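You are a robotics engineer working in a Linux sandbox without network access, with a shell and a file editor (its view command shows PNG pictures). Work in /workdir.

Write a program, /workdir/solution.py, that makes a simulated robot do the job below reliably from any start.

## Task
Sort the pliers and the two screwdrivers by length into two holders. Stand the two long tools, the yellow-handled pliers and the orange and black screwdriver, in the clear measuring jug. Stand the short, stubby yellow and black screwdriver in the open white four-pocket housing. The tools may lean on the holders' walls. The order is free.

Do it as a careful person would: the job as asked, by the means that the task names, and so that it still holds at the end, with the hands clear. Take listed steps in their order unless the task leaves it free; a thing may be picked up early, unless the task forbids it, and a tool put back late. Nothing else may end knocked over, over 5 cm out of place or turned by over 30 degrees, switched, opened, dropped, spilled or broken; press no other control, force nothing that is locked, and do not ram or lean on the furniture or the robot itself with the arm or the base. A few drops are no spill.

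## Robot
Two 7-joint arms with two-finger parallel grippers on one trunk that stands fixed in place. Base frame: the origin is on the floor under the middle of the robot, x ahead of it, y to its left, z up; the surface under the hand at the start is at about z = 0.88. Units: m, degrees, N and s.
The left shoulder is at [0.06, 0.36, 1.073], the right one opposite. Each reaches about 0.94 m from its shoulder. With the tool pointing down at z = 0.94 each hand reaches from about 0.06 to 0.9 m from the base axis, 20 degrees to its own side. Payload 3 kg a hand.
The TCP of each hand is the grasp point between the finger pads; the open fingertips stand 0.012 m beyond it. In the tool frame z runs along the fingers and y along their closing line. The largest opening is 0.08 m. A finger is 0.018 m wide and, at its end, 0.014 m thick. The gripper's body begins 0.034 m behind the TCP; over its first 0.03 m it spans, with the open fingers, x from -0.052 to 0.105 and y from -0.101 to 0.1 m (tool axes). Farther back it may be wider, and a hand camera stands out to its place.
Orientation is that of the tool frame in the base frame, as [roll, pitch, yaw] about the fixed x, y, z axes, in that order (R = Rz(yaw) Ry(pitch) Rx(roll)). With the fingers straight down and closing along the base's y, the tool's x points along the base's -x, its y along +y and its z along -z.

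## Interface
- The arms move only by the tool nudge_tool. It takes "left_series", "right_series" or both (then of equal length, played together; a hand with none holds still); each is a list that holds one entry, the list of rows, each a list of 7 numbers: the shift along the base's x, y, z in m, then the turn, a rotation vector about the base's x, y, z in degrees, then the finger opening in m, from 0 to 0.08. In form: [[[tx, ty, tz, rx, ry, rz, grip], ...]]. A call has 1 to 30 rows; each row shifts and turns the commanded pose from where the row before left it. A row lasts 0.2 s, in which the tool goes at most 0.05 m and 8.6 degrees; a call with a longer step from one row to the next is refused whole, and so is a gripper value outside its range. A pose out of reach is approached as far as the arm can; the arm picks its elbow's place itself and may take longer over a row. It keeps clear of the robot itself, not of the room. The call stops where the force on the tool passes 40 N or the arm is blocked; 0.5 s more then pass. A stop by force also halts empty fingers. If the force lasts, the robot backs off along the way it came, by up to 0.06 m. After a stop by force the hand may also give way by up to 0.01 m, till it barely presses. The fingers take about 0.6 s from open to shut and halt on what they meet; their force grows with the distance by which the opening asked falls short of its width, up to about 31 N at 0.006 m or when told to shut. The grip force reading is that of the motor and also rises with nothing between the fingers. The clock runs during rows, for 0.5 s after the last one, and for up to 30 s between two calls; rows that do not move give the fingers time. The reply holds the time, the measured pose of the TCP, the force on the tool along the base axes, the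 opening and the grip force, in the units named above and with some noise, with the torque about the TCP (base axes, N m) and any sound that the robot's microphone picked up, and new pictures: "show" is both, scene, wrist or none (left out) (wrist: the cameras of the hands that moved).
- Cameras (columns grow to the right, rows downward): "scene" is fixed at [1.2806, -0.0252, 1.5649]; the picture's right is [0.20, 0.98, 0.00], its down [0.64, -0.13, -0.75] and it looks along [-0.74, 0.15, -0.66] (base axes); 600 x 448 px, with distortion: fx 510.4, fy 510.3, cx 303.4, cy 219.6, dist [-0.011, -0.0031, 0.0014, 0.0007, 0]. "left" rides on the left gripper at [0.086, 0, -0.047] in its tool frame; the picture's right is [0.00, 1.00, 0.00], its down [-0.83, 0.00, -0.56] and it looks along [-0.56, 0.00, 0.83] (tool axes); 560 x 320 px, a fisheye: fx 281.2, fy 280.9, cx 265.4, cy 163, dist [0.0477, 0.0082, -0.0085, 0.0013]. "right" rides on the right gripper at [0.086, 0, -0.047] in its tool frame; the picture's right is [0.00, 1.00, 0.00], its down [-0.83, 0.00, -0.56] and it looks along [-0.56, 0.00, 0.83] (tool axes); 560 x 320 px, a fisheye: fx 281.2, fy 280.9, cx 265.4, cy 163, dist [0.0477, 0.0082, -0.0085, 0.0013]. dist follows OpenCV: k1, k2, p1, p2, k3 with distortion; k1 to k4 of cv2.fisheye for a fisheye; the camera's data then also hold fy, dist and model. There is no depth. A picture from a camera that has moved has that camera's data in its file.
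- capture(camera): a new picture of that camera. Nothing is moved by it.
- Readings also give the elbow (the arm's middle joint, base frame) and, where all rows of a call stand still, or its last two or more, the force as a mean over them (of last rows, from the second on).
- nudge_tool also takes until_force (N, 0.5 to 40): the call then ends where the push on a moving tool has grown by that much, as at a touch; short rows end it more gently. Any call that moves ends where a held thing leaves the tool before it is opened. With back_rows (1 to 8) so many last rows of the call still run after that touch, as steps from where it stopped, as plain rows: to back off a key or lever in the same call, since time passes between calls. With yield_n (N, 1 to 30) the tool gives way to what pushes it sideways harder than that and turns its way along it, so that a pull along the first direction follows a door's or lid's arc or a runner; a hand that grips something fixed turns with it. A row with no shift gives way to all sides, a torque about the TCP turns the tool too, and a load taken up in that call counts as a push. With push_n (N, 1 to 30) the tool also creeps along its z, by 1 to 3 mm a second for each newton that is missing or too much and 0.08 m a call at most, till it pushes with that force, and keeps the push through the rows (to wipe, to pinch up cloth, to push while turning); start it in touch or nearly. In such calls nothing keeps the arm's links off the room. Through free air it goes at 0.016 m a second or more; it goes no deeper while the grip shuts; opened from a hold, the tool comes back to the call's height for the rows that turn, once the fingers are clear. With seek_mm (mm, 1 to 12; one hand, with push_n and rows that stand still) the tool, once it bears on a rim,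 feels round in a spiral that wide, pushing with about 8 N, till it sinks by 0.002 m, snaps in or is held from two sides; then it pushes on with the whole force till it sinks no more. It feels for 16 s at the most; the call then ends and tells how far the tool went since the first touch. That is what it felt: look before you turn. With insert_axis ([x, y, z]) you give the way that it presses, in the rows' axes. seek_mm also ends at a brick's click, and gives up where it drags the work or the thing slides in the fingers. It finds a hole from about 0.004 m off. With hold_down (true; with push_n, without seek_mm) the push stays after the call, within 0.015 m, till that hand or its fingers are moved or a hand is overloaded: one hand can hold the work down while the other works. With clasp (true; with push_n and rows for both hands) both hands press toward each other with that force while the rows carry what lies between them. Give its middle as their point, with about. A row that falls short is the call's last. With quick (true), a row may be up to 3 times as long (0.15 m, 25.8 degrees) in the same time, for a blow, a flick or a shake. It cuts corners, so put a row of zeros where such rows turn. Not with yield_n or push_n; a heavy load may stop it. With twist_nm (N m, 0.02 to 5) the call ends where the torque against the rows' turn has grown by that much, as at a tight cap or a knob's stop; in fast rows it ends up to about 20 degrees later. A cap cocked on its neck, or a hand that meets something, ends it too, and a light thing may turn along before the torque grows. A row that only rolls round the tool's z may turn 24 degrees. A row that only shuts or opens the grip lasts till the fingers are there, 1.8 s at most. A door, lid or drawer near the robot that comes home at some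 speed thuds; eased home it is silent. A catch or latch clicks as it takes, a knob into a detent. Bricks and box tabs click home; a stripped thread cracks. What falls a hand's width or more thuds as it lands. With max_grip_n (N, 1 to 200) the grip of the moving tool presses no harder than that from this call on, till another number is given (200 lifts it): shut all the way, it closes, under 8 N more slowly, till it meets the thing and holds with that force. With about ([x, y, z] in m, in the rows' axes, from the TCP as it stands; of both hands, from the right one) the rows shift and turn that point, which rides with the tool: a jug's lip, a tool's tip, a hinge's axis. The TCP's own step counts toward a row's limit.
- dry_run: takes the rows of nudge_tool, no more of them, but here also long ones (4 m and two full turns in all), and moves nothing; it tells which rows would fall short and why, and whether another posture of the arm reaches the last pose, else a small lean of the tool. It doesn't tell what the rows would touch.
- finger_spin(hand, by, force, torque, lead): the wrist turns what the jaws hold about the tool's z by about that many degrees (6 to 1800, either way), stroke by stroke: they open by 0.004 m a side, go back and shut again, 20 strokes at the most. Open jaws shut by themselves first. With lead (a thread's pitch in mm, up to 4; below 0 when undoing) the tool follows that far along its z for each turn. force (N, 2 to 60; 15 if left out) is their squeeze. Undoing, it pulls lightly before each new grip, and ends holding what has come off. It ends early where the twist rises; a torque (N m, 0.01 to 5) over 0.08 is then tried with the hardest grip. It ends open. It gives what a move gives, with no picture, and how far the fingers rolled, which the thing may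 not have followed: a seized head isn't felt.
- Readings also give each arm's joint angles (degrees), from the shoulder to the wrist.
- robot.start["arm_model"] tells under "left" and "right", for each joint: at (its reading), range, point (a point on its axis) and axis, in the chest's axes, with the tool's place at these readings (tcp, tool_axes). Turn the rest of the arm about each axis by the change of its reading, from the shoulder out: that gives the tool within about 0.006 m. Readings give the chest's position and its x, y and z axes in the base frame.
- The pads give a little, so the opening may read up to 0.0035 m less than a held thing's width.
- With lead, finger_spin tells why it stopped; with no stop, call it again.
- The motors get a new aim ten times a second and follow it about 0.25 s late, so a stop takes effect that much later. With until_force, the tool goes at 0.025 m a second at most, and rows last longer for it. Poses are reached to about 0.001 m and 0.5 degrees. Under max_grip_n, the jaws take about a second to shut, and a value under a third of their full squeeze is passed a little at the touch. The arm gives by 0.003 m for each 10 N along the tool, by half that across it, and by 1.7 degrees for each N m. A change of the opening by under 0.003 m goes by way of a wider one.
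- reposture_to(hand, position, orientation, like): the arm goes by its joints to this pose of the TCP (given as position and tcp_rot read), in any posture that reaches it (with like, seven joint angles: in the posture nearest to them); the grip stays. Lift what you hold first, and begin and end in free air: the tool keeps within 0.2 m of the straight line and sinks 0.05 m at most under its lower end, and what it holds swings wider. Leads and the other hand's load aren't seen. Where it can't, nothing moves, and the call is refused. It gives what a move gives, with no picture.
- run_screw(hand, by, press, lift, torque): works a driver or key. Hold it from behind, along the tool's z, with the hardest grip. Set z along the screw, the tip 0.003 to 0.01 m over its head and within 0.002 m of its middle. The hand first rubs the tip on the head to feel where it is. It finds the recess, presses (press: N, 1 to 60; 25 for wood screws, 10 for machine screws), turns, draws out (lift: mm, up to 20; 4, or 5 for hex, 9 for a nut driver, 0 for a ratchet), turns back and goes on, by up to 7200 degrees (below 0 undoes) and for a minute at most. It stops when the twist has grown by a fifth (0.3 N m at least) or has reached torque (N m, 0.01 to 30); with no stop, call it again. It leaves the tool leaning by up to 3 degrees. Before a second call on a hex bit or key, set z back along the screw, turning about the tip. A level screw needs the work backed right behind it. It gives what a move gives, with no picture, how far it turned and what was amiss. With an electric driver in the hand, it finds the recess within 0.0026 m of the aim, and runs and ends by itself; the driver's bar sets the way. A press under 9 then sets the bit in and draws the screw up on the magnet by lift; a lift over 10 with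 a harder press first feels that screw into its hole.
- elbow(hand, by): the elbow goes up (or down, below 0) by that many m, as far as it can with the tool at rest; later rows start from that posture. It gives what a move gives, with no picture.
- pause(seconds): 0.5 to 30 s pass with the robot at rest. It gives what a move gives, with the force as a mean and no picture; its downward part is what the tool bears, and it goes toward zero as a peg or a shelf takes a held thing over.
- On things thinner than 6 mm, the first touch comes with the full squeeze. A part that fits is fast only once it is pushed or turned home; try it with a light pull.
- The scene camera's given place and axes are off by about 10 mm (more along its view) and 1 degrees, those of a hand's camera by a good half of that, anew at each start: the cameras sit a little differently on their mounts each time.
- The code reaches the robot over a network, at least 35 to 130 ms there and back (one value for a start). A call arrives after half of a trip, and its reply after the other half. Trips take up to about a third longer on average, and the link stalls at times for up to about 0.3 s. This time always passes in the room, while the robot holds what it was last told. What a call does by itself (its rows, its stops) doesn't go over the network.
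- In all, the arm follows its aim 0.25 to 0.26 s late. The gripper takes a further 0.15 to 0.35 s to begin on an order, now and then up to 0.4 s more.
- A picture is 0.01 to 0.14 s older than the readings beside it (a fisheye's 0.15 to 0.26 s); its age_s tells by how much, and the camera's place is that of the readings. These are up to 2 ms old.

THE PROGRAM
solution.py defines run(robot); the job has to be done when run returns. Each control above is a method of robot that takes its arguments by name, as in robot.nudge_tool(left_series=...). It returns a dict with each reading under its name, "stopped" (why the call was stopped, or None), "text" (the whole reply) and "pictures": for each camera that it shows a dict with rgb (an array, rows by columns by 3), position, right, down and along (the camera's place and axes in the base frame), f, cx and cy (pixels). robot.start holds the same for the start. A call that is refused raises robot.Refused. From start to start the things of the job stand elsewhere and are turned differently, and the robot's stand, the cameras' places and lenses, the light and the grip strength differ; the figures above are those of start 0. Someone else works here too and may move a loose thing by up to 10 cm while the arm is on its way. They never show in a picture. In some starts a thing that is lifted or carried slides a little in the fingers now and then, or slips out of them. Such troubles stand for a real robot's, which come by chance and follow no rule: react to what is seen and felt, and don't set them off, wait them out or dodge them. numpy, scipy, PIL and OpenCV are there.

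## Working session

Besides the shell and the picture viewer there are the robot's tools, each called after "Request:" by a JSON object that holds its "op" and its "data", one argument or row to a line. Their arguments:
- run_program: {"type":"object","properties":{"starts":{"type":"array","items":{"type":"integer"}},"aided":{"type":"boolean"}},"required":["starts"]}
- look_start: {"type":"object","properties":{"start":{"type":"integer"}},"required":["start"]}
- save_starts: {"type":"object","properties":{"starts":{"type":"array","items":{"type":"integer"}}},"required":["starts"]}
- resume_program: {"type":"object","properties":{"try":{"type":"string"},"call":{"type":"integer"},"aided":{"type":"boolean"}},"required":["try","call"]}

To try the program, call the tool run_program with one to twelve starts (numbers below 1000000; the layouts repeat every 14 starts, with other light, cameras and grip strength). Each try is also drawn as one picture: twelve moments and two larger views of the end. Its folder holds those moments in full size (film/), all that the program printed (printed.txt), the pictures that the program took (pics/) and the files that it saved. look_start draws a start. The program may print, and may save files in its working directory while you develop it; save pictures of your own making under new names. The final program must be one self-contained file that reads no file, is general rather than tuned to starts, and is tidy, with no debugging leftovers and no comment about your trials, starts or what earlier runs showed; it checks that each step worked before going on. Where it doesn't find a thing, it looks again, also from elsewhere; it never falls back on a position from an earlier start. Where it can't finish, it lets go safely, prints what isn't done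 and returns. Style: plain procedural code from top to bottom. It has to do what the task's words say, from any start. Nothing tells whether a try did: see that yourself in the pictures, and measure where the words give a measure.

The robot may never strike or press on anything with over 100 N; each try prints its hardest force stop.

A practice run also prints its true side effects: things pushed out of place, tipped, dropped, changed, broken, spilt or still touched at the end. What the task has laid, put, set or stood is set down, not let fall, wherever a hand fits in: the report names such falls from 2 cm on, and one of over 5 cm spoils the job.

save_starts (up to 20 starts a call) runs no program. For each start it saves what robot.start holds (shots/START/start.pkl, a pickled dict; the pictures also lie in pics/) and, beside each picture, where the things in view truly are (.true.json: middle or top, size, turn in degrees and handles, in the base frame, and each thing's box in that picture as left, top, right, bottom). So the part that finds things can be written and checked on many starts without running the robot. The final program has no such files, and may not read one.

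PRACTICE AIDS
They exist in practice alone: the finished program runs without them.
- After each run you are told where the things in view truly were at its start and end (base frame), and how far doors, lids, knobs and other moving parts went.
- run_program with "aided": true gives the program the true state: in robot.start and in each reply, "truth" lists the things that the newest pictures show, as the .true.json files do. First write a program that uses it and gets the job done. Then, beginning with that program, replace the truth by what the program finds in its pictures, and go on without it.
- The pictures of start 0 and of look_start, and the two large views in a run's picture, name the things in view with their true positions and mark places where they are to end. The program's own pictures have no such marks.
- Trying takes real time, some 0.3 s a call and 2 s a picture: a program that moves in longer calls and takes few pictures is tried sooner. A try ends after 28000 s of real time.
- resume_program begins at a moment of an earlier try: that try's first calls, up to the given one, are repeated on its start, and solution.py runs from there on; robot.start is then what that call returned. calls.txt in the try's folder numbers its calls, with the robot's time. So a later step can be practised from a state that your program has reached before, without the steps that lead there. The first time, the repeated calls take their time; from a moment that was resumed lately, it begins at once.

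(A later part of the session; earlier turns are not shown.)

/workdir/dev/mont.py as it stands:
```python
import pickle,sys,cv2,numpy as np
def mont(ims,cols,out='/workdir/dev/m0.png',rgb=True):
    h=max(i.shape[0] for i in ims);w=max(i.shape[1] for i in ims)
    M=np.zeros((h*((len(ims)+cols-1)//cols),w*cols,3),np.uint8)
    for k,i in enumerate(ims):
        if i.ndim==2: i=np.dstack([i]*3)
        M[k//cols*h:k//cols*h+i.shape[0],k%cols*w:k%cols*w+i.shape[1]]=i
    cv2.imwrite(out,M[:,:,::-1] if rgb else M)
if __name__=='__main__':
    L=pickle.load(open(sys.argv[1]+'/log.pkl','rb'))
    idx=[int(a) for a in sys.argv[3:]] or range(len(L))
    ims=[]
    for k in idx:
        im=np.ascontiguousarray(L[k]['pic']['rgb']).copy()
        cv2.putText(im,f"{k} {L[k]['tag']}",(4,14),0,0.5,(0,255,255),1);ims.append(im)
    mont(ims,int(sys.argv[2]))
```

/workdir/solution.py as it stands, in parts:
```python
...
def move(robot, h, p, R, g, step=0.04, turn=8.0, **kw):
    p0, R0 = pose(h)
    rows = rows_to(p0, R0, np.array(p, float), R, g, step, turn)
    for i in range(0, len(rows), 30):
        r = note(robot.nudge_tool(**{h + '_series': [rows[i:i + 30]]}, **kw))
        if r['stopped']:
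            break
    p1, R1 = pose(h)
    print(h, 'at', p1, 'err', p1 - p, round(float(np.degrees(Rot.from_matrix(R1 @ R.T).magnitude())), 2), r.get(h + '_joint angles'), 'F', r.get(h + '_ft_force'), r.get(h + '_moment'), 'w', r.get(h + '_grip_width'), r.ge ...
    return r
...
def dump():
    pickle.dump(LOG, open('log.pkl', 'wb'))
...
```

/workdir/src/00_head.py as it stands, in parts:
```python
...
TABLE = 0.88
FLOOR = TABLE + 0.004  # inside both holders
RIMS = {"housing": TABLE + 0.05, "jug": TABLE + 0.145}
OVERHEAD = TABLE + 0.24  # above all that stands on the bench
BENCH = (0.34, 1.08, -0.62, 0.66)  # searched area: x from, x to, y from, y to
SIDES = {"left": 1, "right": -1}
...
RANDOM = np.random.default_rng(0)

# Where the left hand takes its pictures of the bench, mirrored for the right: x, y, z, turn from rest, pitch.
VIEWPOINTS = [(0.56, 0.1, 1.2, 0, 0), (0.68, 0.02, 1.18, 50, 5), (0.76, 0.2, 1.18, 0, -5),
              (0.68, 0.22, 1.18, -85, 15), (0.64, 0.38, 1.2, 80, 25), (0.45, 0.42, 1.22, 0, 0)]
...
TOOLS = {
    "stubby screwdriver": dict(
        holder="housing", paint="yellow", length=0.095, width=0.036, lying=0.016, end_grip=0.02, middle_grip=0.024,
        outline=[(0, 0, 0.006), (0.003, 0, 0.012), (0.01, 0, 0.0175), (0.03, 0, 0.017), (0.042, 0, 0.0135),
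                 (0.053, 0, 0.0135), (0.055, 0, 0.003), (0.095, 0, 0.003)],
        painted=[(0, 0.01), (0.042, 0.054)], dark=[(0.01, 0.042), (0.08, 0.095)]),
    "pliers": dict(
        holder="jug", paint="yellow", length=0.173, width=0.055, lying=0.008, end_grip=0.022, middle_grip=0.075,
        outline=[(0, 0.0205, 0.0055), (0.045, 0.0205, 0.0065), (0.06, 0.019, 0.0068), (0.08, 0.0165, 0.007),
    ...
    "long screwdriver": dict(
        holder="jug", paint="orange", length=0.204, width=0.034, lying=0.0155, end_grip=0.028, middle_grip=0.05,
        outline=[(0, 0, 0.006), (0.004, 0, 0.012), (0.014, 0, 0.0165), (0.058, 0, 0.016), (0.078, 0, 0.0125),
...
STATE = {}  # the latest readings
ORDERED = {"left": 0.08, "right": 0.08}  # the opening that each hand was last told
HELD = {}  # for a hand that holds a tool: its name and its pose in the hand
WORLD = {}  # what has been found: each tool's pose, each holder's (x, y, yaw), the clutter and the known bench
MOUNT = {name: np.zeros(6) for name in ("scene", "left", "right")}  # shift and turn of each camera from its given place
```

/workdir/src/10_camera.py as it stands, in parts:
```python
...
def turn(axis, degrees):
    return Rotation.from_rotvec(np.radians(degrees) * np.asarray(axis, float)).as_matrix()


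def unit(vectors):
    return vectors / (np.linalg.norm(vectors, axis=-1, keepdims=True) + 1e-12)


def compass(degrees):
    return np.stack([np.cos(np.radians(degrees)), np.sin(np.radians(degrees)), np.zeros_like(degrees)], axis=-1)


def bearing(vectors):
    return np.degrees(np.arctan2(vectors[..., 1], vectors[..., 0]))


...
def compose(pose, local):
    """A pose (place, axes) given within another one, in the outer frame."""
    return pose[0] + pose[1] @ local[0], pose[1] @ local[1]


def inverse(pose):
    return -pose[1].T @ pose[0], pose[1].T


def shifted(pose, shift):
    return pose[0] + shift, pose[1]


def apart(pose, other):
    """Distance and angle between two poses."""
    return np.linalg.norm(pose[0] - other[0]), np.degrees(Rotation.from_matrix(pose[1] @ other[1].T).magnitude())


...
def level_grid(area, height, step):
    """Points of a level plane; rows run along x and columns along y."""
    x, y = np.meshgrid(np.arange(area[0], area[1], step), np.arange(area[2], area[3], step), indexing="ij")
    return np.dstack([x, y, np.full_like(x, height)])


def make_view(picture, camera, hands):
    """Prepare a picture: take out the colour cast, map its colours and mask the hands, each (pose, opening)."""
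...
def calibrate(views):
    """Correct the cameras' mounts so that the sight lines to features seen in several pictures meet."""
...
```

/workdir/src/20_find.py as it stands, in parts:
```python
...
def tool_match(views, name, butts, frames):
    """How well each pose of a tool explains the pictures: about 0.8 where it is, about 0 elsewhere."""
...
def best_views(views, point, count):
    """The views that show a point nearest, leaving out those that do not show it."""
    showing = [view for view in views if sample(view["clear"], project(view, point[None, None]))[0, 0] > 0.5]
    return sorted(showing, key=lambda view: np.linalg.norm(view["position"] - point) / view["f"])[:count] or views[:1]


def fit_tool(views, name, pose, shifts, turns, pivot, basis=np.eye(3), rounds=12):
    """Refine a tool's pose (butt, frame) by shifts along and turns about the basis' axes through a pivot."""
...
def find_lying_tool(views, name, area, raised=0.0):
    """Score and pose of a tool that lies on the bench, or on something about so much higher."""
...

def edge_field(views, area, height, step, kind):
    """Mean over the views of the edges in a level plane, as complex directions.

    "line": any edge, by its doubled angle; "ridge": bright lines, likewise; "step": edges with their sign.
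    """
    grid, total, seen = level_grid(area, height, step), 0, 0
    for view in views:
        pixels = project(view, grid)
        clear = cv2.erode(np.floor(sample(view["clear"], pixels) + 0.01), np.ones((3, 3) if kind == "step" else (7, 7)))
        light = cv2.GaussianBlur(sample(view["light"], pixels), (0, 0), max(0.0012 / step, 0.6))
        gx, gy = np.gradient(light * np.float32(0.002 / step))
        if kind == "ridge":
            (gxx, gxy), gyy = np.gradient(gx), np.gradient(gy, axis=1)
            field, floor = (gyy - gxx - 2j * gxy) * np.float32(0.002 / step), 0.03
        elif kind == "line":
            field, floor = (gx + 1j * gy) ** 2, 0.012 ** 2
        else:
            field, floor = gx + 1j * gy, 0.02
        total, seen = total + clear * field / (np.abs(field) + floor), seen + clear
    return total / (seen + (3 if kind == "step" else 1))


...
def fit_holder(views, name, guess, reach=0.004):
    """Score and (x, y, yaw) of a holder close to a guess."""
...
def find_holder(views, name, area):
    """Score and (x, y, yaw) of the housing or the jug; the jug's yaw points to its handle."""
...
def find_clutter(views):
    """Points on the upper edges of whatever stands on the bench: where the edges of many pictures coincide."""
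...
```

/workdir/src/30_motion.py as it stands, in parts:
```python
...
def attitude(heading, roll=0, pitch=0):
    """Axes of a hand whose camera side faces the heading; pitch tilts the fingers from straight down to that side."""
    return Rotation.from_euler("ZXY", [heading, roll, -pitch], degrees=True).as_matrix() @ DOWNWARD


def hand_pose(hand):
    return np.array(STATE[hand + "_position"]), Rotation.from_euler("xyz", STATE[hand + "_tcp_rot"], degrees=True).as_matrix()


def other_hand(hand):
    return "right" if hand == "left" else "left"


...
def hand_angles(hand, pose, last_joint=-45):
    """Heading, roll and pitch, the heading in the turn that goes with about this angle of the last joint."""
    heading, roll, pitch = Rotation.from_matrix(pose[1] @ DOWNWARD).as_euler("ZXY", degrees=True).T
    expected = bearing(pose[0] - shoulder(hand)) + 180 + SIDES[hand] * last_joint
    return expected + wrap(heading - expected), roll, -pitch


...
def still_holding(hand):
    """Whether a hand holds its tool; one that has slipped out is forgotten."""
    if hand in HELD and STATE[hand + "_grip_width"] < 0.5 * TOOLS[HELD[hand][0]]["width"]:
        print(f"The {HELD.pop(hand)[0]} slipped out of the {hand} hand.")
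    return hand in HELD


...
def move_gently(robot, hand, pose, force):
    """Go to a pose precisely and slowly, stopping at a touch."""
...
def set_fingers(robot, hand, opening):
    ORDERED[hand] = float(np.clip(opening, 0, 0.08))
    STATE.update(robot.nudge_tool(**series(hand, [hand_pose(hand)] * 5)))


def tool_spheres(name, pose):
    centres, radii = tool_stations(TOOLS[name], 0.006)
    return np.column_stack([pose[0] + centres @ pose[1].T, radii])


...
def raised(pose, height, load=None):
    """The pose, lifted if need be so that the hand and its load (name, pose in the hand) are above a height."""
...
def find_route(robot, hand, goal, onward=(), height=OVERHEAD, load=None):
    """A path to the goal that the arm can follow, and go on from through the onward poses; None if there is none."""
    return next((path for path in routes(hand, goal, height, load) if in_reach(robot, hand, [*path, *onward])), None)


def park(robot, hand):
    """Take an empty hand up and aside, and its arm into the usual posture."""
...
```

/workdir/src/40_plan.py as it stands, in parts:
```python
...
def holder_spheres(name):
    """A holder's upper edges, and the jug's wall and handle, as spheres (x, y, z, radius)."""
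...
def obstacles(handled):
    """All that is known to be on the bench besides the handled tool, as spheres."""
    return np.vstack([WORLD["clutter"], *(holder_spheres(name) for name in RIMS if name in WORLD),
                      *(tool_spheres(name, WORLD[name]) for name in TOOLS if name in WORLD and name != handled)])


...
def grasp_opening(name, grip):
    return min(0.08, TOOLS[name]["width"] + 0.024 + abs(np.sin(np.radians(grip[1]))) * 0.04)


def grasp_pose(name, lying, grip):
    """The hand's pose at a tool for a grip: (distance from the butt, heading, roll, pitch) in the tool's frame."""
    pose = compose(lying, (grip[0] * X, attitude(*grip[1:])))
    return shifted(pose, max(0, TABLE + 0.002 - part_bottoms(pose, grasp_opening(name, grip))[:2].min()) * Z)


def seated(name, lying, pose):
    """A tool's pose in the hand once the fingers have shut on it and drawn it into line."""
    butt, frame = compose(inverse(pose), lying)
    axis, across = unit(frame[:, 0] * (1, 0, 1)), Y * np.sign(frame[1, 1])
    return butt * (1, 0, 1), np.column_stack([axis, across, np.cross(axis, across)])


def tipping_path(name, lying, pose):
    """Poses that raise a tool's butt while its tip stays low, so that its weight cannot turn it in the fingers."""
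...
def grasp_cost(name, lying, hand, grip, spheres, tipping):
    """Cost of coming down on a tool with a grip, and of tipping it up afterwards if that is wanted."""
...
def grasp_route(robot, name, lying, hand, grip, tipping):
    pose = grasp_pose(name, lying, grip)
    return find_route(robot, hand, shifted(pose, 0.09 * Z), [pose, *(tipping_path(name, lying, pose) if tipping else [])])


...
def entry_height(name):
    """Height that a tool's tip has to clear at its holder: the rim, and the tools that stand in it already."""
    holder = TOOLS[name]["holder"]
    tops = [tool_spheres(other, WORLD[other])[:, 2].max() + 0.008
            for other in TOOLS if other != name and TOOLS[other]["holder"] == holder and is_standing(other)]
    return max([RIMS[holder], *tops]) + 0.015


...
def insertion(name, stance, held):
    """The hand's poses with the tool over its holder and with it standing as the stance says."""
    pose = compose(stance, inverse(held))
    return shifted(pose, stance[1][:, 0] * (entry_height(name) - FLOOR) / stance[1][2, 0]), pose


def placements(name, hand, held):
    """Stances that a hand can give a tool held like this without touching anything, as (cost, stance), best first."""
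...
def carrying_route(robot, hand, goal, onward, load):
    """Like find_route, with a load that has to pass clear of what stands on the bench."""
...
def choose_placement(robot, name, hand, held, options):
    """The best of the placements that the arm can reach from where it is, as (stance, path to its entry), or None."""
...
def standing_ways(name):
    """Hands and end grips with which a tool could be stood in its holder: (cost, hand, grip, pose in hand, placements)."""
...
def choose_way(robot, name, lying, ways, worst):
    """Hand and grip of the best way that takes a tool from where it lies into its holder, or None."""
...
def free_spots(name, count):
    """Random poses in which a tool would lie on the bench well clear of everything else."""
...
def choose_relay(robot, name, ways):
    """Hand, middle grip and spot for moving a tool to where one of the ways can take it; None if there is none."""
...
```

```bash
cd /workdir; python3 - <<'E'
s=open('src/20_find.py').read()
a=s.index('def edge_field')
s=s[:a]+'''def find_standing_tool(views, name, holder):
    """Score and pose of a tool that stands or leans in a holder."""
    x, y, yaw = WORLD[holder]
    length, count = TOOLS[name]["length"], 5000
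    room, most = ((0.095, 0.032, 0), 55) if holder == "housing" else ((0.03, 0.03, 0), 32)
    tips = (RANDOM.uniform(-1, 1, (count, 3)) * room) @ turn(Z, yaw).T + (x, y, FLOOR)
    angles = RANDOM.uniform(0, (360, most, 360), (count, 3))
    frames = Rotation.from_euler("ZYZ", angles, degrees=True).as_matrix() @ turn(Y, 90)
    butts = tips - length * frames[:, :, 0]
    near = best_views(views, np.array([x, y, RIMS[holder]]), 6)
    fits = [fit_tool(near, name, (butts[index], frames[index]), (0.004,) * 3, (15, 6, 6), butts[index], frames[index], 4)
            for index in np.argsort(-tool_match(near, name, butts, frames))[:5]]
    pose = max(fits, key=lambda fit: fit[0])[1]
    return fit_tool(near, name, pose, (0.002,) * 3, (8, 3, 3), pose[0], pose[1])


def is_standing(name):
    """Whether a tool, as last seen, stands on the floor of its holder."""
    holder = TOOLS[name]["holder"]
    if name not in WORLD or holder not in WORLD:
        return False
    (butt, frame), (x, y, yaw) = WORLD[name], WORLD[holder]
    foot = (min(butt, butt + TOOLS[name]["length"] * frame[:, 0], key=lambda end: end[2]) - (x, y, FLOOR)) @ turn(Z, yaw)
    inside = (np.abs(foot[:2]) < (0.103, 0.04)).all() if holder == "housing" else np.hypot(*foot[:2]) < 0.048
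    return bool(inside and abs(foot[2]) < 0.02 and abs(frame[2, 0]) > np.cos(np.radians(42)))


'''+s[a:]
open('src/20_find.py','w').write(s)
E
cat > src/50_job.py <<'E'


# ---------------------------------------------------------------- looking

def look(robot, *cameras):
    hands = [(hand_pose(hand), STATE[hand + "_grip_width"]) for hand in SIDES]
    return [make_view(robot.capture(camera=camera)["pictures"][camera], camera, hands) for camera in cameras]


def tour(robot, hands, lap):
    """Pictures of the bench from the scene camera and these hands; each lap takes them from other places."""
    views = []
    for hand in hands:
        park(robot, hand)
    for hand in hands:
        side = SIDES[hand]
        for x, y, z, swing, pitch in VIEWPOINTS:
            x, y, swing = x - (0, 0.08, 0)[lap], y + (0, 0, 0.1)[lap], swing + (0, 30, -25)[lap]
            move(robot, hand, [(np.array([x, side * y, z]), attitude(180 + side * swing, 0, pitch))])
            views += look(robot, hand)
        park(robot, hand)
    return views + look(robot, "scene")


def locate_tool(views, name):
    """Score and pose of a tool wherever it is: flat on the bench, in a holder, or on top of something."""
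    fits = [find_lying_tool(views, name, BENCH)]
    if fits[0][0] < 0.6 * TOOLS[name]["typical"]:
        fits += [find_standing_tool(views, name, holder) for holder in RIMS if holder in WORLD]
    if max(fit[0] for fit in fits) < 0.6 * TOOLS[name]["typical"]:
        fits += [find_lying_tool(views, name, BENCH, height) for height in (0.02, 0.045, 0.07)]
    score, (butt, frame) = max(fits, key=lambda fit: fit[0])
    across = unit(np.cross(Z, frame[:, 0]))
    if name == "pliers":
        across = frame[:, 1] * np.sign(frame[:, 1] @ across + 1e-9)
    return score, (butt, np.column_stack([frame[:, 0], across, np.cross(frame[:, 0], across)]))


def map_clutter(views):
    """Spheres that cover the tops of all other things on the bench."""
    points = find_clutter(views)
    known = [holder_spheres(name) if name in RIMS else tool_spheres(name, WORLD[name]) for name in (*RIMS, *TOOLS) if name in WORLD]
    for spheres in known:
        points = points[(cdist(points[:, :2], spheres[:, :2]) - spheres[:, 3]).min(axis=1) > 0.02]
    grid = level_grid(BENCH, 0, 0.008)
    cells = np.minimum(np.rint((points[:, :2] - grid[0, 0, :2]) / 0.008).astype(int), np.subtract(grid.shape[:2], 1))
    np.maximum.at(grid[..., 2], tuple(cells.T), points[:, 2])
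    grid[..., 2] = ndimage.grey_closing(grid[..., 2], size=(10, 10))
    tops = grid[grid[..., 2] > 0]
    return np.column_stack([tops, np.full(len(tops), 0.002)])


def survey(robot):
    """Find the holders and the tools anew with the hands that are free, looking from elsewhere for what is missing."""
    hands = [hand for hand in SIDES if hand not in HELD]
    missing = [*RIMS, *(name for name in TOOLS if name not in [load[0] for load in HELD.values()])]
    views = []
    for lap in range(3):
        views += tour(robot, hands, lap)
        if "bench" not in WORLD:
            calibrate(views)
        for name in list(missing):
            score, found = find_holder(views, name, BENCH) if name in RIMS else locate_tool(views, name)
            trace("survey", name, score, found)
            if score > (0.2 if name in RIMS else 0.35 * TOOLS[name]["typical"]):
                WORLD[name] = found
                missing.remove(name)
        if not missing or (HELD and not set(missing) & set(RIMS)):
            break
    if not HELD:
        for name in missing:
            WORLD.pop(name, None)
        WORLD["clutter"] = map_clutter(views)
    if "bench" not in WORLD and len(missing) < len(RIMS) + len(TOOLS):
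        extent = np.vstack([holder_spheres(name) if name in RIMS else tool_spheres(name, WORLD[name])
                            for name in (*RIMS, *TOOLS) if name in WORLD])[:, :2]
        WORLD["bench"] = extent.min(axis=0), extent.max(axis=0)
    return missing


def confirm_tool(robot, name, hand):
    """Check with the hand's camera that a tool still is where it was, and refine its pose."""
    butt, frame = pose = WORLD[name]
    flat = abs(frame[2, 0]) < 0.02
    shifts, turns = (0.004, 0.004, 0 if flat else 0.002), (0, 0 if flat else 2, 3)
    score, found = fit_tool(look(robot, hand), name, pose, shifts, turns, butt + TOOLS[name]["middle_grip"] * frame[:, 0], frame)
    distance, angle = apart(found, pose)
    trace("confirm", name, score, found, distance, angle)
    if score < 0.45 * TOOLS[name]["typical"] or distance > 0.015 or angle > 15:
        print(f"The {name} is no longer where it was.")
        return False
    WORLD[name] = found
    return True


def confirm_holder(views, holder):
    score, found = fit_holder(views, holder, WORLD[holder], 0.003)
    distance = np.linalg.norm(found[:2] - WORLD[holder][:2])
    trace("holder", holder, score, found, distance)
    return score > 0.13 and distance < 0.008


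def measure_held(views, hand):
    """Find how a tool now sits in the fingers, where it can slide and pivot; tells whether it was seen."""
    name, held = HELD[hand]
    pose = hand_pose(hand)
    fits = [fit_tool(views, name, compose(pose, held), (shift, 0, shift), (0, angle, 0), *pose) for shift, angle in ((0.002, 3), (0.008, 25))]
    score, found = max(fits, key=lambda fit: fit[0])
    trace("held", name, score, found, compose(pose, held), fits[0][0])
    if score < 0.35 * TOOLS[name]["typical"]:
        return False
    HELD[hand] = name, compose(inverse(pose), found)
    return True


def watch(robot, hand, target):
    """Aim a free hand's camera at a point from that hand's side."""
    for distance, side in product((0.3, 0.38, 0.48), (90, 115, 65)):
        eye = target + distance * compass(SIDES[hand] * side) + max(0.17, OVERHEAD + 0.03 - target[2]) * Z
        axes = attitude(SIDES[hand] * side, 0, 34 - np.degrees(np.arctan2(distance, eye[2] - target[2])))
        path = find_route(robot, hand, (eye - axes @ (0.086, 0, -0.047), axes))
        if path and move(robot, hand, path):
            return


# ---------------------------------------------------------------- the job

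def pick_up(robot, name, hand, grip, tipping):
    """Take hold of a tool, looking again from above it and before the fingers shut."""
    ORDERED[hand] = grasp_opening(name, grip)
    path = grasp_route(robot, name, WORLD[name], hand, grip, tipping)
    if not (path and move(robot, hand, path)):
        return False
    for _ in range(2):
        if not (confirm_tool(robot, name, hand) and move_gently(robot, hand, grasp_pose(name, WORLD[name], grip), 5)):
            return False
    set_fingers(robot, hand, 0)
    trace("shut", name, STATE[hand + "_grip_width"], STATE[hand + "_finger_force"])
    if not 0.6 < STATE[hand + "_grip_width"] / TOOLS[name]["width"] < 1.2:
        print(f"The fingers did not shut on the {name}.")
        set_fingers(robot, hand, grasp_opening(name, grip))
        return False
    pose = hand_pose(hand)
    HELD[hand] = name, seated(name, WORLD[name], pose)
    return move(robot, hand, tipping_path(name, WORLD[name], pose) if tipping else [shifted(pose, 0.03 * Z)], 0.02)


def put_down(robot, hand, grip, spot):
    """Lay the tool in a hand flat on the bench at a spot; the hand opens only once it is down."""
    name = HELD[hand][0]
    pose = grasp_pose(name, spot, grip)
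    path = carrying_route(robot, hand, raised(pose, TABLE + 0.02, HELD[hand]), [pose], HELD[hand])
    if not (path and move(robot, hand, path, 0.03)):
        return False
    move_gently(robot, hand, pose, 6)
    if hand not in HELD or hand_pose(hand)[0][2] > pose[0][2] + 0.012:
        return False
    del HELD[hand]
    set_fingers(robot, hand, grasp_opening(name, grip))
    WORLD[name] = spot
    return move(robot, hand, [shifted(hand_pose(hand), 0.08 * Z)], 0.02) and confirm_tool(robot, name, hand)


def lower_into_holder(robot, name, hand, stance):
    """From over the holder, lower a tool along its length till it stands; tells whether it does."""
    holder, axis = TOOLS[name]["holder"], stance[1][:, 0]
    entry, pose = insertion(name, stance, HELD[hand][1])
    if not (move_gently(robot, hand, entry, 3) and move_gently(robot, hand, shifted(pose, -0.008 * axis), 3)):
        trace("early", name, hand_pose(hand)[0] - pose[0])
        if hand not in HELD or hand_pose(hand)[0][2] > pose[0][2] + 0.01:
            return False
    if not confirm_holder(look(robot, other_hand(hand), hand, "scene"), holder):
        return False
    if not STATE["stopped"]:
        move(robot, hand, [shifted(pose, 0.01 * axis)], 0.002, until_force=2.5)
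    trace("touch", name, hand_pose(hand)[0] - pose[0], STATE["stopped"])
    return hand in HELD and bool(STATE["stopped"])


def stand_up(robot, name, hand):
    """Stand the tool in a hand in its holder while the other hand watches; tells whether it is seen standing."""
    holder, observer = TOOLS[name]["holder"], other_hand(hand)
    for _ in range(5):
        if hand not in HELD:
            return False
        held = HELD[hand][1]
        choice = choose_placement(robot, name, hand, held, placements(name, hand, held))
        if not choice:
            return False
        stance, path = choice
        trace("stance", name, hand, stance, hand_angles(hand, path[-1]), len(path))
        if not move(robot, hand, path, 0.03):
            continue
        watch(robot, observer, np.append(WORLD[holder][:2], (FLOOR + path[-1][0][2]) / 2))
        views = look(robot, observer, hand, "scene")
        if not (still_holding(hand) and measure_held(views, hand)) or apart(HELD[hand][1], held)[1] > 8:
            park(robot, observer)
            continue
        if confirm_holder(views, holder) and lower_into_holder(robot, name, hand, stance):
            del HELD[hand]
            set_fingers(robot, hand, STATE[hand + "_grip_width"] + 0.012)
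            move(robot, hand, [shifted(hand_pose(hand), -0.06 * stance[1][:, 0])], 0.01)
            move(robot, hand, [raised(hand_pose(hand), OVERHEAD)])
            score, WORLD[name] = find_standing_tool(look(robot, observer, hand, "scene"), name, holder)
            trace("standing", name, score, WORLD[name], is_standing(name))
            return score > 0.35 * TOOLS[name]["typical"] and is_standing(name)
        if hand in HELD:
            print(f"The {name} did not go into the {holder} as expected.")
            move(robot, hand, [insertion(name, stance, HELD[hand][1])[0]], 0.01)
            park(robot, observer)
            move_aside(robot, hand)
            survey(robot)
    return False


def move_aside(robot, hand):
    """Carry a tool out of the cameras' way, on the hand's own side and still over the bench."""
    if hand in HELD:
        pose = hand_pose(hand)
        place = np.array([max(0.62, WORLD["bench"][0][0] + 0.15), 0.42 * SIDES[hand], TABLE])
        goal = raised((place, attitude(180, 0, hand_angles(hand, pose)[2])), OVERHEAD, HELD[hand])
        move(robot, hand, carrying_route(robot, hand, goal, [], HELD[hand]) or [raised(pose, OVERHEAD, HELD[hand])], 0.03)


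def lay_aside(robot, hand, grip):
    """Lay a tool that is still held on the nearest free spot."""
    name = HELD[hand][0]
    spheres = obstacles(name)
    spots = [(grasp_cost(name, spot, hand, grip, spheres, False) + apart(spot, hand_pose(hand))[0], spot) for spot in free_spots(name, 600)]
    for cost, spot in sorted(spots, key=lambda entry: entry[0])[:12]:
        if hand in HELD and np.isfinite(cost):
            put_down(robot, hand, grip, spot)


def advance(robot, name):
    """Stand a tool in its holder, or else move it to where that can be done; tells whether all went as planned."""
    ways = standing_ways(name)
    way, spot = choose_way(robot, name, WORLD[name], ways, 7), None
    if not way:
        relay = ways and choose_relay(robot, name, ways)
        way, spot = (relay[:2], relay[2]) if relay else (choose_way(robot, name, WORLD[name], ways, np.inf), None)
    trace("way", name, way, spot, [(round(float(w[0]), 1), w[1], w[2][3]) for w in ways])
    if not way:
        print(f"No hand can take the {name} where it is.")
        return False
    hand, grip = way
    done = pick_up(robot, name, hand, grip, not spot) and (put_down(robot, hand, grip, spot) if spot else stand_up(robot, name, hand))
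    if hand in HELD:
        park(robot, other_hand(hand))
        lay_aside(robot, hand, grip)
    return done


def run(robot):
    STATE.update(robot.start)
    survey(robot)
    tries, checked = dict.fromkeys(TOOLS, 7), True
    while not HELD:
        waiting = [name for name in TOOLS if tries[name] and name in WORLD and TOOLS[name]["holder"] in WORLD and not is_standing(name)]
        if not waiting and checked:
            break
        done = False
        if waiting:
            tries[waiting[0]] -= 1
            done = advance(robot, waiting[0])
        for hand in sorted(SIDES, key=lambda hand: hand_pose(hand)[0][2]):
            if hand not in HELD:
                park(robot, hand)
        if not done:
            survey(robot)
        checked = not done
    for name, tool in TOOLS.items():
        print(f"The {name} stands in the {tool['holder']}." if is_standing(name) else f"Not done: the {name} is not standing in the {tool['holder']}.")
E
python3 - <<'E'
s=open('/workdir/src/00_head.py').read()
s=s.replace('end_grip=0.02, middle_grip=0.024,','end_grip=0.018, middle_grip=0.024, typical=0.55,')
s=s.replace('middle_grip=0.075,','middle_grip=0.075, typical=0.9,').replace('middle_grip=0.05,','middle_grip=0.05, typical=0.7,')
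open('/workdir/src/00_head.py','w').write(s)
E
cat > dev/shim.py <<'E'


# ---- development logger (not part of the final program)
import pickle as _pk, time as _tm, traceback as _tb
_LOG, _TXT, _TRUTH = [], [], {}
_NAMES = {"cross screwdriver": "long screwdriver"}
np.set_printoptions(precision=4, suppress=True, linewidth=200)
def _fmt(v):
    if isinstance(v, tuple) and len(v) == 2 and getattr(v[1], "shape", None) == (3, 3):
        return f"[{v[0][0]:.4f} {v[0][1]:.4f} {v[0][2]:.4f} yaw {bearing(v[1][:, 0]):.1f} inc {np.degrees(np.arcsin(-v[1][2, 0])):.1f}]"
    if isinstance(v, (float, np.floating)): return f"{v:.4g}"
    if isinstance(v, (tuple, list)): return "(" + " ".join(_fmt(x) for x in v) + ")"
    return str(v)
def trace(*a):
    line = f"{STATE.get('time_s', 0):6.1f} c{_N[0]} p{len(_LOG)} " + " ".join(_fmt(v) for v in a)
    t = _TRUTH.get(a[1]) if len(a) > 1 and isinstance(a[1], str) else None
    if t and a[0] in ("survey", "confirm", "held", "standing", "holder"):
        if "top" in t: line += f"  T{t['top'][:2]} {t['yaw']}"
        elif len(a) > 3 and isinstance(a[3], tuple):
            mid = a[3][0] + a[3][1][:, 0] * TOOLS[a[1]]["length"] / 2
            line += f"  dT{np.round((mid - t['centre']) * 1000).astype(int)}"
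    _TXT.append(line)
_N = [0]
_print = print
def print(*a):
    trace("PRINT", " ".join(map(str, a))); _print(*a)
class _Spy:
    def __init__(s, r): s.r, s.start, s.Refused = r, r.start, r.Refused
    def __getattr__(s, k):
        def call(**kw):
            _N[0] += 1
            try: reply = getattr(s.r, k)(**kw)
            except s.r.Refused as e:
                trace("REFUSED", k, str(e)[:200]); raise
            for t in reply.get("truth") or []: _TRUTH[_NAMES.get(t["name"], t["name"])] = t
            if k == "capture":
                _LOG.append(dict(cam=kw["camera"], pic=reply["pictures"][kw["camera"]], truth=reply.get("truth"), tag="", world=dict(WORLD), held=dict(HELD),
                                 state={a: b for a, b in STATE.items() if a not in ("pictures", "text", "truth", "arm_model")}))
            elif k == "dry_run":
                if "every row" not in reply["text"]: trace("dry", reply["text"][:150])
            else:
                extra = [l[:170] for l in reply["text"].split("\n") if l and not l.startswith(("left", "right", "chest", "time"))]
                if extra or k != "nudge_tool": trace("reply", k, *extra)
            return reply
        return call
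_run, _move = run, move
def move(robot, hand, path, *a, **kw):
    ok = _move(robot, hand, path, *a, **kw)
    if not ok and not STATE["stopped"]: trace("SHORT", hand, apart(hand_pose(hand), path[-1]), STATE[hand + "_joint angles"])
    return ok
def run(robot):
    t0 = _tm.time()
    try: _run(_Spy(robot))
    except Exception:
        _TXT.append(_tb.format_exc()); _print(_tb.format_exc()[-600:])
    trace("end", _tm.time() - t0)
    open("trace.txt", "w").write("\n".join(_TXT) + "\n")
    _pk.dump(_LOG, open("log.pkl", "wb")); _pk.dump(MOUNT, open("mount.pkl", "wb"))
E
cat > build.sh <<'E'
#!/bin/bash
# dev: with logger; otherwise the clean program (trace lines stripped)
cd /workdir
if [ "$1" = dev ]; then cat src/*.py dev/shim.py > solution.py; else cat src/*.py | grep -v '^ *trace(' > solution.py; fi
python3 -c "import ast;ast.parse(open('solution.py').read())" && wc -l solution.py
E
chmod +x build.sh; ./build.sh dev
cat > dev/lab.py <<'E'
import glob,pickle,sys,time,json,os
import numpy as np,cv2
sys.path.insert(0,'/workdir/dev')
from mont import mont
np.set_printoptions(precision=4,suppress=True,linewidth=170)
for f in sorted(glob.glob('/workdir/src/*.py')): exec(compile(open(f).read(),f,'exec'))
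def trace(*a): pass
def load(run,idx=None):
    L=pickle.load(open(f'/workdir/runs/{run}/log.pkl','rb'))
    for k in MOUNT: MOUNT[k]=np.zeros(6)
    for f in (f'/workdir/dev/mount_{run}.pkl',f'/workdir/runs/{run}/mount.pkl'):
        if os.path.exists(f): MOUNT.update(pickle.load(open(f,'rb')))
    V=[];T={}
    for k,e in enumerate(L):
        if idx is not None and k not in idx: continue
        hands=[]
        if 'state' in e:
            STATE.update(e['state']);hands=[(hand_pose(h),STATE[h+'_grip_width']) for h in SIDES]
        v=make_view(e['pic'],e['cam'],hands);v.update({a:e.get(a) for a in('tag','truth','state','world','held')});V.append(v)
        for t in e['truth'] or []:
            n={'cross screwdriver':'long screwdriver'}.get(t['name'],t['name'])
            if n in('battery module','knurled terminal nut'): n+=str(round(t['centre'][1],1))
            T.setdefault(n,t)
    return V,T
RUNS=[f'007_start{s}' for s in range(20,32)]
E
cat > dev/t6.py <<'E'
exec(open('/workdir/dev/lab.py').read())
class Fake:
    class Refused(Exception): pass
    def dry_run(s,**k): return {'text':'every row is in reach'}
robot=Fake()
for run in RUNS:
    f=f'/workdir/dev/world_{run}.pkl'
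    V,T=load(run);V=[v for v in V if v['tag']=='survey']
    WORLD.clear()
    if os.path.exists(f): WORLD.update(pickle.load(open(f,'rb')))
    else:
        tour=lambda *a:V
        cal=calibrate;calibrate=lambda v:0
        print(survey(robot));pickle.dump(WORLD,open(f,'wb'))
    for name in TOOLS:
        t0=time.time();ways=standing_ways(name);t1=time.time();sp=obstacles(name)
        print(run[-2:],name[:6],' '.join(f"{h[0]}{g[3]}:{c:.1f}+{float(grasp_cost(name,WORLD[name],h,g,sp,True)):.1f}" for c,h,g,_,_ in ways),end=' ')
        way=choose_way(robot,name,WORLD[name],ways,7)
        if not way:
            r=choose_relay(robot,name,ways)
            print('RELAY',r and (r[0],np.round(r[1],3),r[2][0][:2].round(2),round(bearing(r[2][1][:,0]))),end=' ')
            if r: way=choose_way(robot,name,r[2],ways,np.inf)
        print('->',way and (way[0][0],way[1][3]),f'{t1-t0:.1f}s {time.time()-t1:.1f}s')
        if way: WORLD[name]=[w for w in ways if w[1:3]==way][0][4][0][1]
E
python3 dev/t6.py
```

```text
1213 solution.py
[]
20 stubby l45:0.0+0.0 l36:0.2+0.0 l26:1.2+0.0 r45:0.0+3.9 r36:0.2+3.4 r26:1.1+2.9 -> ('l', 45) 0.6s 0.0s
20 pliers l45:2.7+inf l36:3.1+inf l26:3.9+inf r45:4.7+0.0 r36:5.8+0.0 r26:4.9+0.0 -> ('r', 45) 1.2s 0.0s
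20 long s l45:1.1+0.1 l36:2.6+0.1 l26:5.2+0.0 r45:4.4+0.1 r36:5.6+0.1 r26:7.9+0.1 -> ('l', 45) 2.3s 0.0s
[]
21 stubby l45:0.0+0.0 l36:0.3+0.0 l26:1.5+0.0 r45:0.1+1.9 r36:0.4+1.9 r26:1.5+1.9 -> ('l', 45) 0.7s 0.0s
21 pliers l45:3.0+inf l36:3.0+inf l26:3.1+inf r45:6.4+inf r36:6.1+inf r26:5.4+inf RELAY ('right', array([0.075, 0.   , 0.   , 0.   ]), array([ 0.55, -0.19]), -13) -> ('l', 36) 1.2s 1.3s
21 long s l45:1.9+inf l36:2.1+inf l26:5.1+inf r45:6.3+inf r36:5.8+inf r26:7.0+inf RELAY ('left', array([ 0.05,  0.  , 10.  ,  0.  ]), array([0.58, 0.41]), -90) -> ('l', 45) 2.9s 1.2s
[]
22 stubby l45:0.1+inf l36:1.0+inf l26:2.6+inf r45:0.0+inf r36:0.2+inf r26:1.2+inf RELAY ('left', array([0.024, 0.   , 0.   , 0.   ]), array([ 0.55, -0.14]), -153) -> ('r', 45) 0.6s 1.6s
22 pliers l45:2.2+inf l36:2.8+inf l26:4.8+inf r45:4.0+inf r36:3.2+inf r26:3.6+inf RELAY ('right', array([0.075, 0.   , 0.   , 0.   ]), array([ 0.58, -0.25]), -18) -> ('l', 45) 1.1s 1.3s
22 long s l45:1.7+inf l36:2.9+inf l26:3.8+inf r45:2.2+0.0 r36:2.8+0.0 r26:4.3+0.3 -> ('r', 45) 3.9s 0.0s
[]
23 stubby l45:0.0+0.0 l36:0.2+0.0 l26:1.1+0.0 r45:0.0+3.7 r36:0.2+3.1 r26:1.2+2.5 -> ('l', 45) 0.6s 0.0s
23 pliers l45:4.0+0.0 l36:2.8+0.0 l26:4.0+0.1 r45:8.1+2.8 r36:8.5+2.3 r26:8.6+1.6 -> ('l', 36) 1.2s 0.0s
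23 long s l45:1.8+0.0 l36:2.0+0.0 l26:3.2+0.0 r45:3.3+1.9 r36:3.9+1.9 r26:5.0+1.9 -> ('l', 45) 2.1s 0.0s
[]
24 stubby l45:0.8+inf l36:4.0+inf l26:6.0+inf r45:0.4+inf r36:1.2+inf r26:2.4+inf RELAY ('left', array([  0.024, -25.   ,   0.   , -25.   ]), array([0.49, 0.27]), 4) -> ('r', 45) 0.6s 1.1s
24 pliers l45:3.4+1.4 l36:2.8+1.4 l26:3.9+1.4 r45:2.3+0.0 r36:2.6+0.0 r26:3.3+0.0 -> ('r', 45) 1.0s 0.0s
24 long s l45:1.5+inf l36:1.9+inf l26:3.0+inf r45:1.4+inf r36:2.0+inf r26:2.9+inf RELAY ('left', array([0.06, 0.  , 0.  , 0.  ]), array([0.56, 0.39]), -98) -> ('l', 45) 2.9s 1.0s
[]
25 stubby l45:0.0+0.0 l36:0.2+0.0 l26:1.1+0.1 r45:0.0+2.4 r36:0.2+2.4 r26:1.2+2.4 -> ('l', 45) 0.7s 0.0s
25 pliers l45:2.6+1.8 l36:2.6+2.4 l26:3.6+inf r45:4.1+3.1 r36:5.2+2.5 r26:6.3+1.9 -> ('l', 45) 1.1s 0.0s
25 long s l45:1.3+0.0 l36:1.7+0.0 l26:2.8+0.0 r45:1.9+2.5 r36:2.5+2.5 r26:3.7+2.5 -> ('l', 45) 1.8s 0.0s
[]
26 stubby l45:0.0+1.1 l36:0.2+1.1 l26:1.1+1.1 r45:0.0+0.0 r36:0.2+0.0 r26:1.1+0.0 -> ('r', 45) 0.6s 0.0s
26 pliers l45:2.8+inf l36:3.2+inf l26:4.1+inf r36:6.8+inf r26:10.1+inf RELAY ('right', array([0.09, 0.  , 0.  , 0.  ]), array([0.57, 0.05]), -120) -> ('l', 45) 1.0s 0.8s
26 long s l45:1.6+3.2 l36:2.5+1.7 l26:3.3+0.0 r45:3.8+inf r36:3.6+inf r26:4.7+inf -> ('l', 26) 2.0s 0.0s
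[]
27 stubby l45:0.0+0.0 l36:0.2+0.0 l26:1.1+0.0 r45:0.0+0.2 r36:0.2+0.2 r26:1.1+0.2 -> ('l', 45) 0.6s 0.0s
27 pliers l45:4.3+inf l36:4.9+inf l26:5.5+inf RELAY ('right', array([  0.06, 180.  ,   0.  , -25.  ]), array([0.65, 0.13]), 69) -> ('l', 45) 0.7s 0.6s
27 long s l45:1.6+inf l36:2.7+inf l26:4.3+inf r45:5.7+inf r36:5.4+inf r26:7.8+inf RELAY ('left', array([  0.06, -25.  ,   0.  , -25.  ]), array([0.62, 0.45]), -86) -> ('l', 45) 1.1s 0.8s
[]
28 stubby l45:0.1+3.8 l36:0.6+3.3 l26:1.6+2.6 r45:0.0+0.0 r36:0.2+0.0 r26:1.2+0.0 -> ('r', 45) 0.6s 0.0s
28 pliers l45:2.6+inf l36:2.7+inf l26:4.1+inf r45:4.3+inf r36:5.2+inf r26:5.3+2.0 RELAY ('right', array([0.075, 0.   , 0.   , 0.   ]), array([ 0.59, -0.13]), 8) -> ('l', 45) 1.0s 0.8s
28 long s l45:1.2+inf l36:1.8+inf l26:3.0+inf r45:1.9+inf r36:2.4+inf r26:3.2+inf RELAY ('left', array([0.06, 0.  , 0.  , 0.  ]), array([0.6 , 0.49]), -118) -> ('l', 45) 1.7s 0.8s
[]
29 stubby l45:0.0+2.4 l36:0.2+1.9 l26:1.2+1.2 r45:0.0+0.0 r36:0.2+0.0 r26:1.1+0.0 -> ('r', 45) 0.7s 0.0s
29 pliers l45:2.8+inf l36:2.5+inf l26:3.4+inf r45:4.0+inf r36:5.1+inf r26:4.8+inf RELAY ('left', array([  0.075, 180.   ,   0.   ,   0.   ]), array([0.62, 0.21]), -120) -> ('l', 36) 1.1s 1.1s
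29 long s l45:1.4+inf l36:1.8+inf l26:2.8+inf r45:1.7+0.1 r36:2.4+0.2 r26:3.3+0.6 -> ('r', 45) 1.8s 0.0s
[]
30 stubby l45:1.6+inf l36:2.1+inf l26:3.6+inf r45:0.1+inf r36:0.8+inf r26:1.7+inf RELAY ('left', array([  0.029, 180.   ,   0.   ,   0.   ]), array([0.67, 0.01]), -8) -> ('r', 45) 0.3s 1.0s
30 pliers l45:2.5+inf l36:2.7+inf l26:3.3+inf r45:4.5+inf r36:4.9+4.4 r26:6.2+1.1 RELAY ('right', array([0.075, 0.   , 0.   , 0.   ]), array([ 0.67, -0.17]), 2) -> ('l', 45) 1.0s 0.8s
30 long s l45:1.5+0.0 l36:2.2+0.0 l26:3.4+0.0 r45:2.3+3.2 r36:3.0+3.6 r26:3.9+4.3 -> ('l', 45) 2.5s 0.0s
[]
31 stubby l45:0.0+0.0 l36:0.2+0.0 l26:1.2+0.0 r45:0.0+0.0 r36:0.2+0.0 r26:1.3+0.0 -> ('l', 45) 0.5s 0.0s
31 pliers l36:6.9+inf l26:8.0+inf RELAY ('right', array([0.075, 0.   , 0.   , 0.   ]), array([ 0.63, -0.19]), 4) -> ('l', 36) 0.9s 0.9s
31 long s l45:6.8+2.5 l36:5.4+2.0 l26:5.9+1.3 RELAY ('left', array([  0.05, 180.  ,   0.  ,   0.  ]), array([0.64, 0.19]), 27) -> ('l', 36) 1.0s 0.9s
```

Request:
{"op": "run_program", "data": {
  "starts": [20],
  "aided": true
}}

```text
start 20: the program ran to its end; ended at 295 s after 182 calls; force stops 0; side effects: none; picture: runs/008_start20/film.png
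truly, at the start (base frame, m): pliers middle [0.578, -0.327, 0.888], turned 132.0 degrees; jug top [0.79, 0.108, 0.884], turned -42.0 degrees; cross screwdriver middle [0.58, 0.28, 0.895], turned 53.0 degrees; stubby screwdriver middle [0.512, -0.059, 0.896], turned 63.0 degrees; housing top [0.731, -0.113, 0.884], turned 170.0 degrees; module housing middle [0.731, -0.113, 0.905], turned 170.0 degrees; knurled terminal nut middle [0.804, 0.25, 0.946], turned -87.0 degrees; measuring jug middle [0.801, 0.098, 0.952], turned -42.0 degrees; knurled terminal nut middle [0.865, -0.24, 0.946], turned -94.0 degrees; battery module middle [0.8, 0.32, 0.913], turned -87.0 degrees; knurled terminal nut middle [0.796, 0.39, 0.946], turned -87.0 degrees; knurled terminal nut middle [0.855, -0.38, 0.946], turned -94.0 degrees; battery module middle [0.86, -0.31, 0.913], turned -94.0 degrees
truly, at the end (base frame, m): pliers middle [0.771, 0.131, 0.966], turned -44.0 degrees; jug top [0.791, 0.108, 0.884], turned -42.0 degrees; cross screwdriver middle [0.766, 0.118, 0.985], turned -78.0 degrees; stubby screwdriver middle [0.652, -0.081, 0.924], turned -59.0 degrees; housing top [0.731, -0.112, 0.884], turned 170.0 degrees; knurled terminal nut middle [0.796, 0.39, 0.946], turned -87.0 degrees
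truly, parts that move: emergency stop button slides from 0 (shut) to 8 (open) mm: 0 at the start, 0 to 0 on the way, 0 at the end; test button slides from 0 (shut) to 3 (open) mm: -0 at the start, -0 to -0 on the way, -0 at the end; reset button slides from 0 (shut) to 3 (open) mm: -0 at the start, -0 to -0 on the way, -0 at the end; probe switch turns from 0 (shut) to 90 (open) degrees: 0 at the start, 0 to 0 on the way, 0 at the end; test range dial turns from 0 (shut) to 90 (open) degrees: 0 at the start, 0 to 0 on the way, 0 at the end; tester power switch turns from 0 (shut) to 90 (open) degrees: 90 at the start, 90 to 90 on the way, 90 at the end; charge start button slides from 0 (shut) to 3 (open) mm: -0 at the start, -0 to -0 on the way, -0 at the end; air pressure knob turns from 0 (shut) to 270 (open) degrees: 225 at the start, 225 to 225 on the way, 225 at the end
The stubby screwdriver stands in the housing.
The pliers stands in the jug.
The long screwdriver stands in the jug.
```

```bash
cd /workdir; wc -l src/*; d=$(ls -d runs/* | tail -1); echo $d; cat $d/trace.txt
```

```text
   50 src/00_head.py
  165 src/10_camera.py
  256 src/20_find.py
  154 src/30_motion.py
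  257 src/40_plan.py
  273 src/50_job.py
 1155 total
runs/008_start20
  50.1 c31 p13 survey housing 0.5695 [  0.7301  -0.1127 169.7634]  T[0.731, -0.113] 170.0
  50.1 c31 p13 survey jug 0.3827 [  0.7924   0.1078 319.0101]  T[0.79, 0.108] -42.0
  50.1 c31 p13 survey stubby screwdriver 0.5561 [0.4897 -0.1009 0.8960 yaw 62.0 inc -0.0]  dT[0 0 0]
  50.1 c31 p13 survey pliers 0.9238 [0.6281 -0.3948 0.8880 yaw 131.8 inc -0.0]  dT[-8 -3  0]
  50.1 c31 p13 survey long screwdriver 0.7462 [0.5165 0.1980 0.8955 yaw 52.2 inc -0.0]  dT[-1 -1  0]
  50.1 c33 p13 way stubby screwdriver (left (0.018 0 0 45)) None ((0 left 45) (0.2 left 36) (1.2 left 26) (0 right 45) (0.2 right 36) (1.1 right 26))
  67.8 c37 p14 confirm stubby screwdriver 0.778 [0.4895 -0.1020 0.8960 yaw 61.6 inc -0.0] 0.001161 0.407  dT[ 0 -1  0]
  73.5 c40 p15 confirm stubby screwdriver 0.7877 [0.4914 -0.1045 0.8960 yaw 63.3 inc -0.0] 0.003115 1.646  dT[ 1 -3  0]
  77.8 c43 p15 shut stubby screwdriver 0.0348 31.8
  81.9 c45 p15 stance stubby screwdriver left [0.6428 -0.1192 0.9778 yaw 34.8 inc 81.0] (69.28 -5.128 -37.49) 3
  90.0 c51 p18 held stubby screwdriver 0.7423 [0.6380 -0.1206 1.0384 yaw -48.5 inc 84.4] [0.6362 -0.1256 1.0373 yaw 35.6 inc 81.0] 0.7423  dT[-1 -4  3]
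  94.9 c54 p18 stance stubby screwdriver left [0.6505 -0.0762 0.9778 yaw -55.2 inc 81.0] (124 -0.1136 -43.76) 3
 103.3 c60 p21 held stubby screwdriver 0.7008 [0.6407 -0.0656 1.0401 yaw -55.9 inc 83.1] [0.6425 -0.0683 1.0415 yaw -55.9 inc 81.0] 0.6979  dT[0 2 2]
 103.3 c60 p21 holder housing 0.431 [  0.7305  -0.1128 169.7246] 0.0004039  T[0.731, -0.113] 170.0
 110.2 c67 p24 holder housing 0.2575 [  0.7305  -0.113  170.0209] 0.0004388  T[0.731, -0.113] 170.0
 110.2 c68 p24 reply nudge_tool stopped in row 5 (left hand): the force on the tool changed by as much as was asked; the commanded pose now lies on the row's line, as far along as the tool got
 112.6 c68 p24 touch stubby screwdriver [-0.0012  0.0001  0.0025] stopped in row 5 (left hand): the force on the tool changed by as much as was asked; the commanded pose now lies on the row's line, as far along as the tool got
 118.3 c74 p27 standing stubby screwdriver 0.5322 [0.6338 -0.0639 0.9682 yaw -43.8 inc 57.0] True  dT[ 0 -1  4]
 127.6 c80 p27 way pliers (right (0.022 0 0 45)) None ((2.9 left 45) (3.5 left 36) (4.1 left 26) (5 right 45) (5.5 right 36) (5.5 right 26))
 133.0 c83 p28 confirm pliers 0.9891 [0.6294 -0.3965 0.8880 yaw 131.9 inc -0.0] 0.002144 0.06834  dT[-6 -5  0]
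 138.7 c86 p29 confirm pliers 0.9998 [0.6294 -0.3954 0.8880 yaw 132.3 inc -0.0] 0.001097 0.3671  dT[-7 -4  0]
 141.8 c88 p29 shut pliers 0.0546 31.8
 145.9 c90 p29 stance pliers right [0.7837 0.1048 1.0565 yaw 46.0 inc 85.5] (226 -0.003811 -49.32) 3
 157.3 c97 p32 held pliers 0.9532 [0.7766 0.0960 1.2119 yaw 47.4 inc 84.9] [0.7771 0.0965 1.2111 yaw 47.6 inc 85.5] 0.9532  dT[ 6 -5  0]
 157.3 c97 p32 holder jug 0.2561 [  0.7911   0.1089 318.6724] 0.00168  T[0.79, 0.108] -42.0
 168.2 c104 p35 holder jug 0.1888 [  0.791    0.1099 332.3089] 0.002571  T[0.79, 0.108] -42.0
 168.2 c105 p35 reply nudge_tool stopped in row 7 (right hand): the force on the tool changed by as much as was asked; the commanded pose now lies on the row's line, as far along as the tool got
 170.9 c105 p35 touch pliers [ 0.0002  0.0003 -0.0005] stopped in row 7 (right hand): the force on the tool changed by as much as was asked; the commanded pose now lies on the row's line, as far along as the tool got
 180.6 c111 p38 standing pliers 0.6375 [0.8246 0.0618 1.0390 yaw 125.9 inc 67.4] True  dT[ 34 -42  -7]
 190.6 c117 p38 way long screwdriver (left (0.028 0 0 45)) None ((1.3 left 45) (1.6 left 36) (2.3 left 26) (1.8 right 45) (2.3 right 36) (3.2 right 26))
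 199.6 c121 p39 confirm long screwdriver 0.8035 [0.5168 0.1966 0.8955 yaw 52.4 inc -0.0] 0.001431 0.2621  dT[-1 -3  0]
 205.2 c124 p40 confirm long screwdriver 0.7375 [0.5196 0.1944 0.8955 yaw 55.1 inc -0.0] 0.003568 2.665  dT[-2 -2  0]
 209.5 c127 p40 shut long screwdriver 0.0324 31.5
 213.5 c129 p40 stance long screwdriver left [0.7550 0.1283 1.0852 yaw -55.7 inc 80.5] (234.6 8.933 -41.8) 3
 221.8 c132 p40 dry right hand would fall short: row 4, 5 (row 4: the arm is stretched; short by 0.026 m and 5.0 degrees; no clear posture reaches the last pose from here
 221.8 c133 p40 dry right hand would fall short: row 6, 7 (row 6: the arm is stretched; short by 0.03 m and 4.0 degrees; no clear posture reaches the last pose from here;
 221.8 c134 p40 dry right hand would fall short: row 6, 7 (row 6: the arm is stretched; short by 0.028 m and 2.0 degrees; no clear posture reaches the last pose from here
 226.1 c139 p43 held long screwdriver 0.7705 [0.7344 0.1528 1.2654 yaw -33.0 inc 80.9] [0.7370 0.1564 1.2650 yaw -53.7 inc 80.4] 0.7705  dT[1 2 4]
 226.1 c139 p43 holder jug 0.2275 [  0.7907   0.1098 319.9783] 0.002635  T[0.791, 0.108] -42.0
 236.0 c144 p46 holder jug 0.1807 [  0.793    0.1077 598.7509] 0.0006432  T[0.791, 0.108] -42.0
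 236.0 c145 p46 reply nudge_tool stopped in row 3 (left hand): the force on the tool changed by as much as was asked; the commanded pose now lies on the row's line, as far along as the tool got
 237.9 c145 p46 touch long screwdriver [0.0007 0.0002 0.0042] stopped in row 3 (left hand): the force on the tool changed by as much as was asked; the commanded pose now lies on the row's line, as far along as the tool got
 242.8 c151 p49 standing long screwdriver 0.7316 [0.7566 0.1411 1.0883 yaw -64.8 inc 77.7] True  dT[0 3 4]
 294.6 c182 p62 survey housing 0.5332 [  0.7301  -0.1123 169.503 ]  T[0.731, -0.112] 170.0
 294.6 c182 p62 survey jug 0.2697 [  0.792    0.1066 320.1843]  T[0.791, 0.108] -42.0
 294.6 c182 p62 survey stubby screwdriver 0.468 [0.6439 -0.0792 0.9898 yaw -36.1 inc 80.8]  dT[-2 -3 19]
 294.6 c182 p62 survey pliers 0.4864 [0.8003 0.0852 1.0551 yaw 130.5 inc 76.0]  dT[ 16 -30   5]
 294.6 c182 p62 survey long screwdriver 0.6875 [0.7579 0.1419 1.0903 yaw -66.5 inc 78.1]  dT[0 5 5]
 294.6 c182 p62 PRINT The stubby screwdriver stands in the housing.
 294.6 c182 p62 PRINT The pliers stands in the jug.
 294.6 c182 p62 PRINT The long screwdriver stands in the jug.
 294.6 c182 p62 end 339.2
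```

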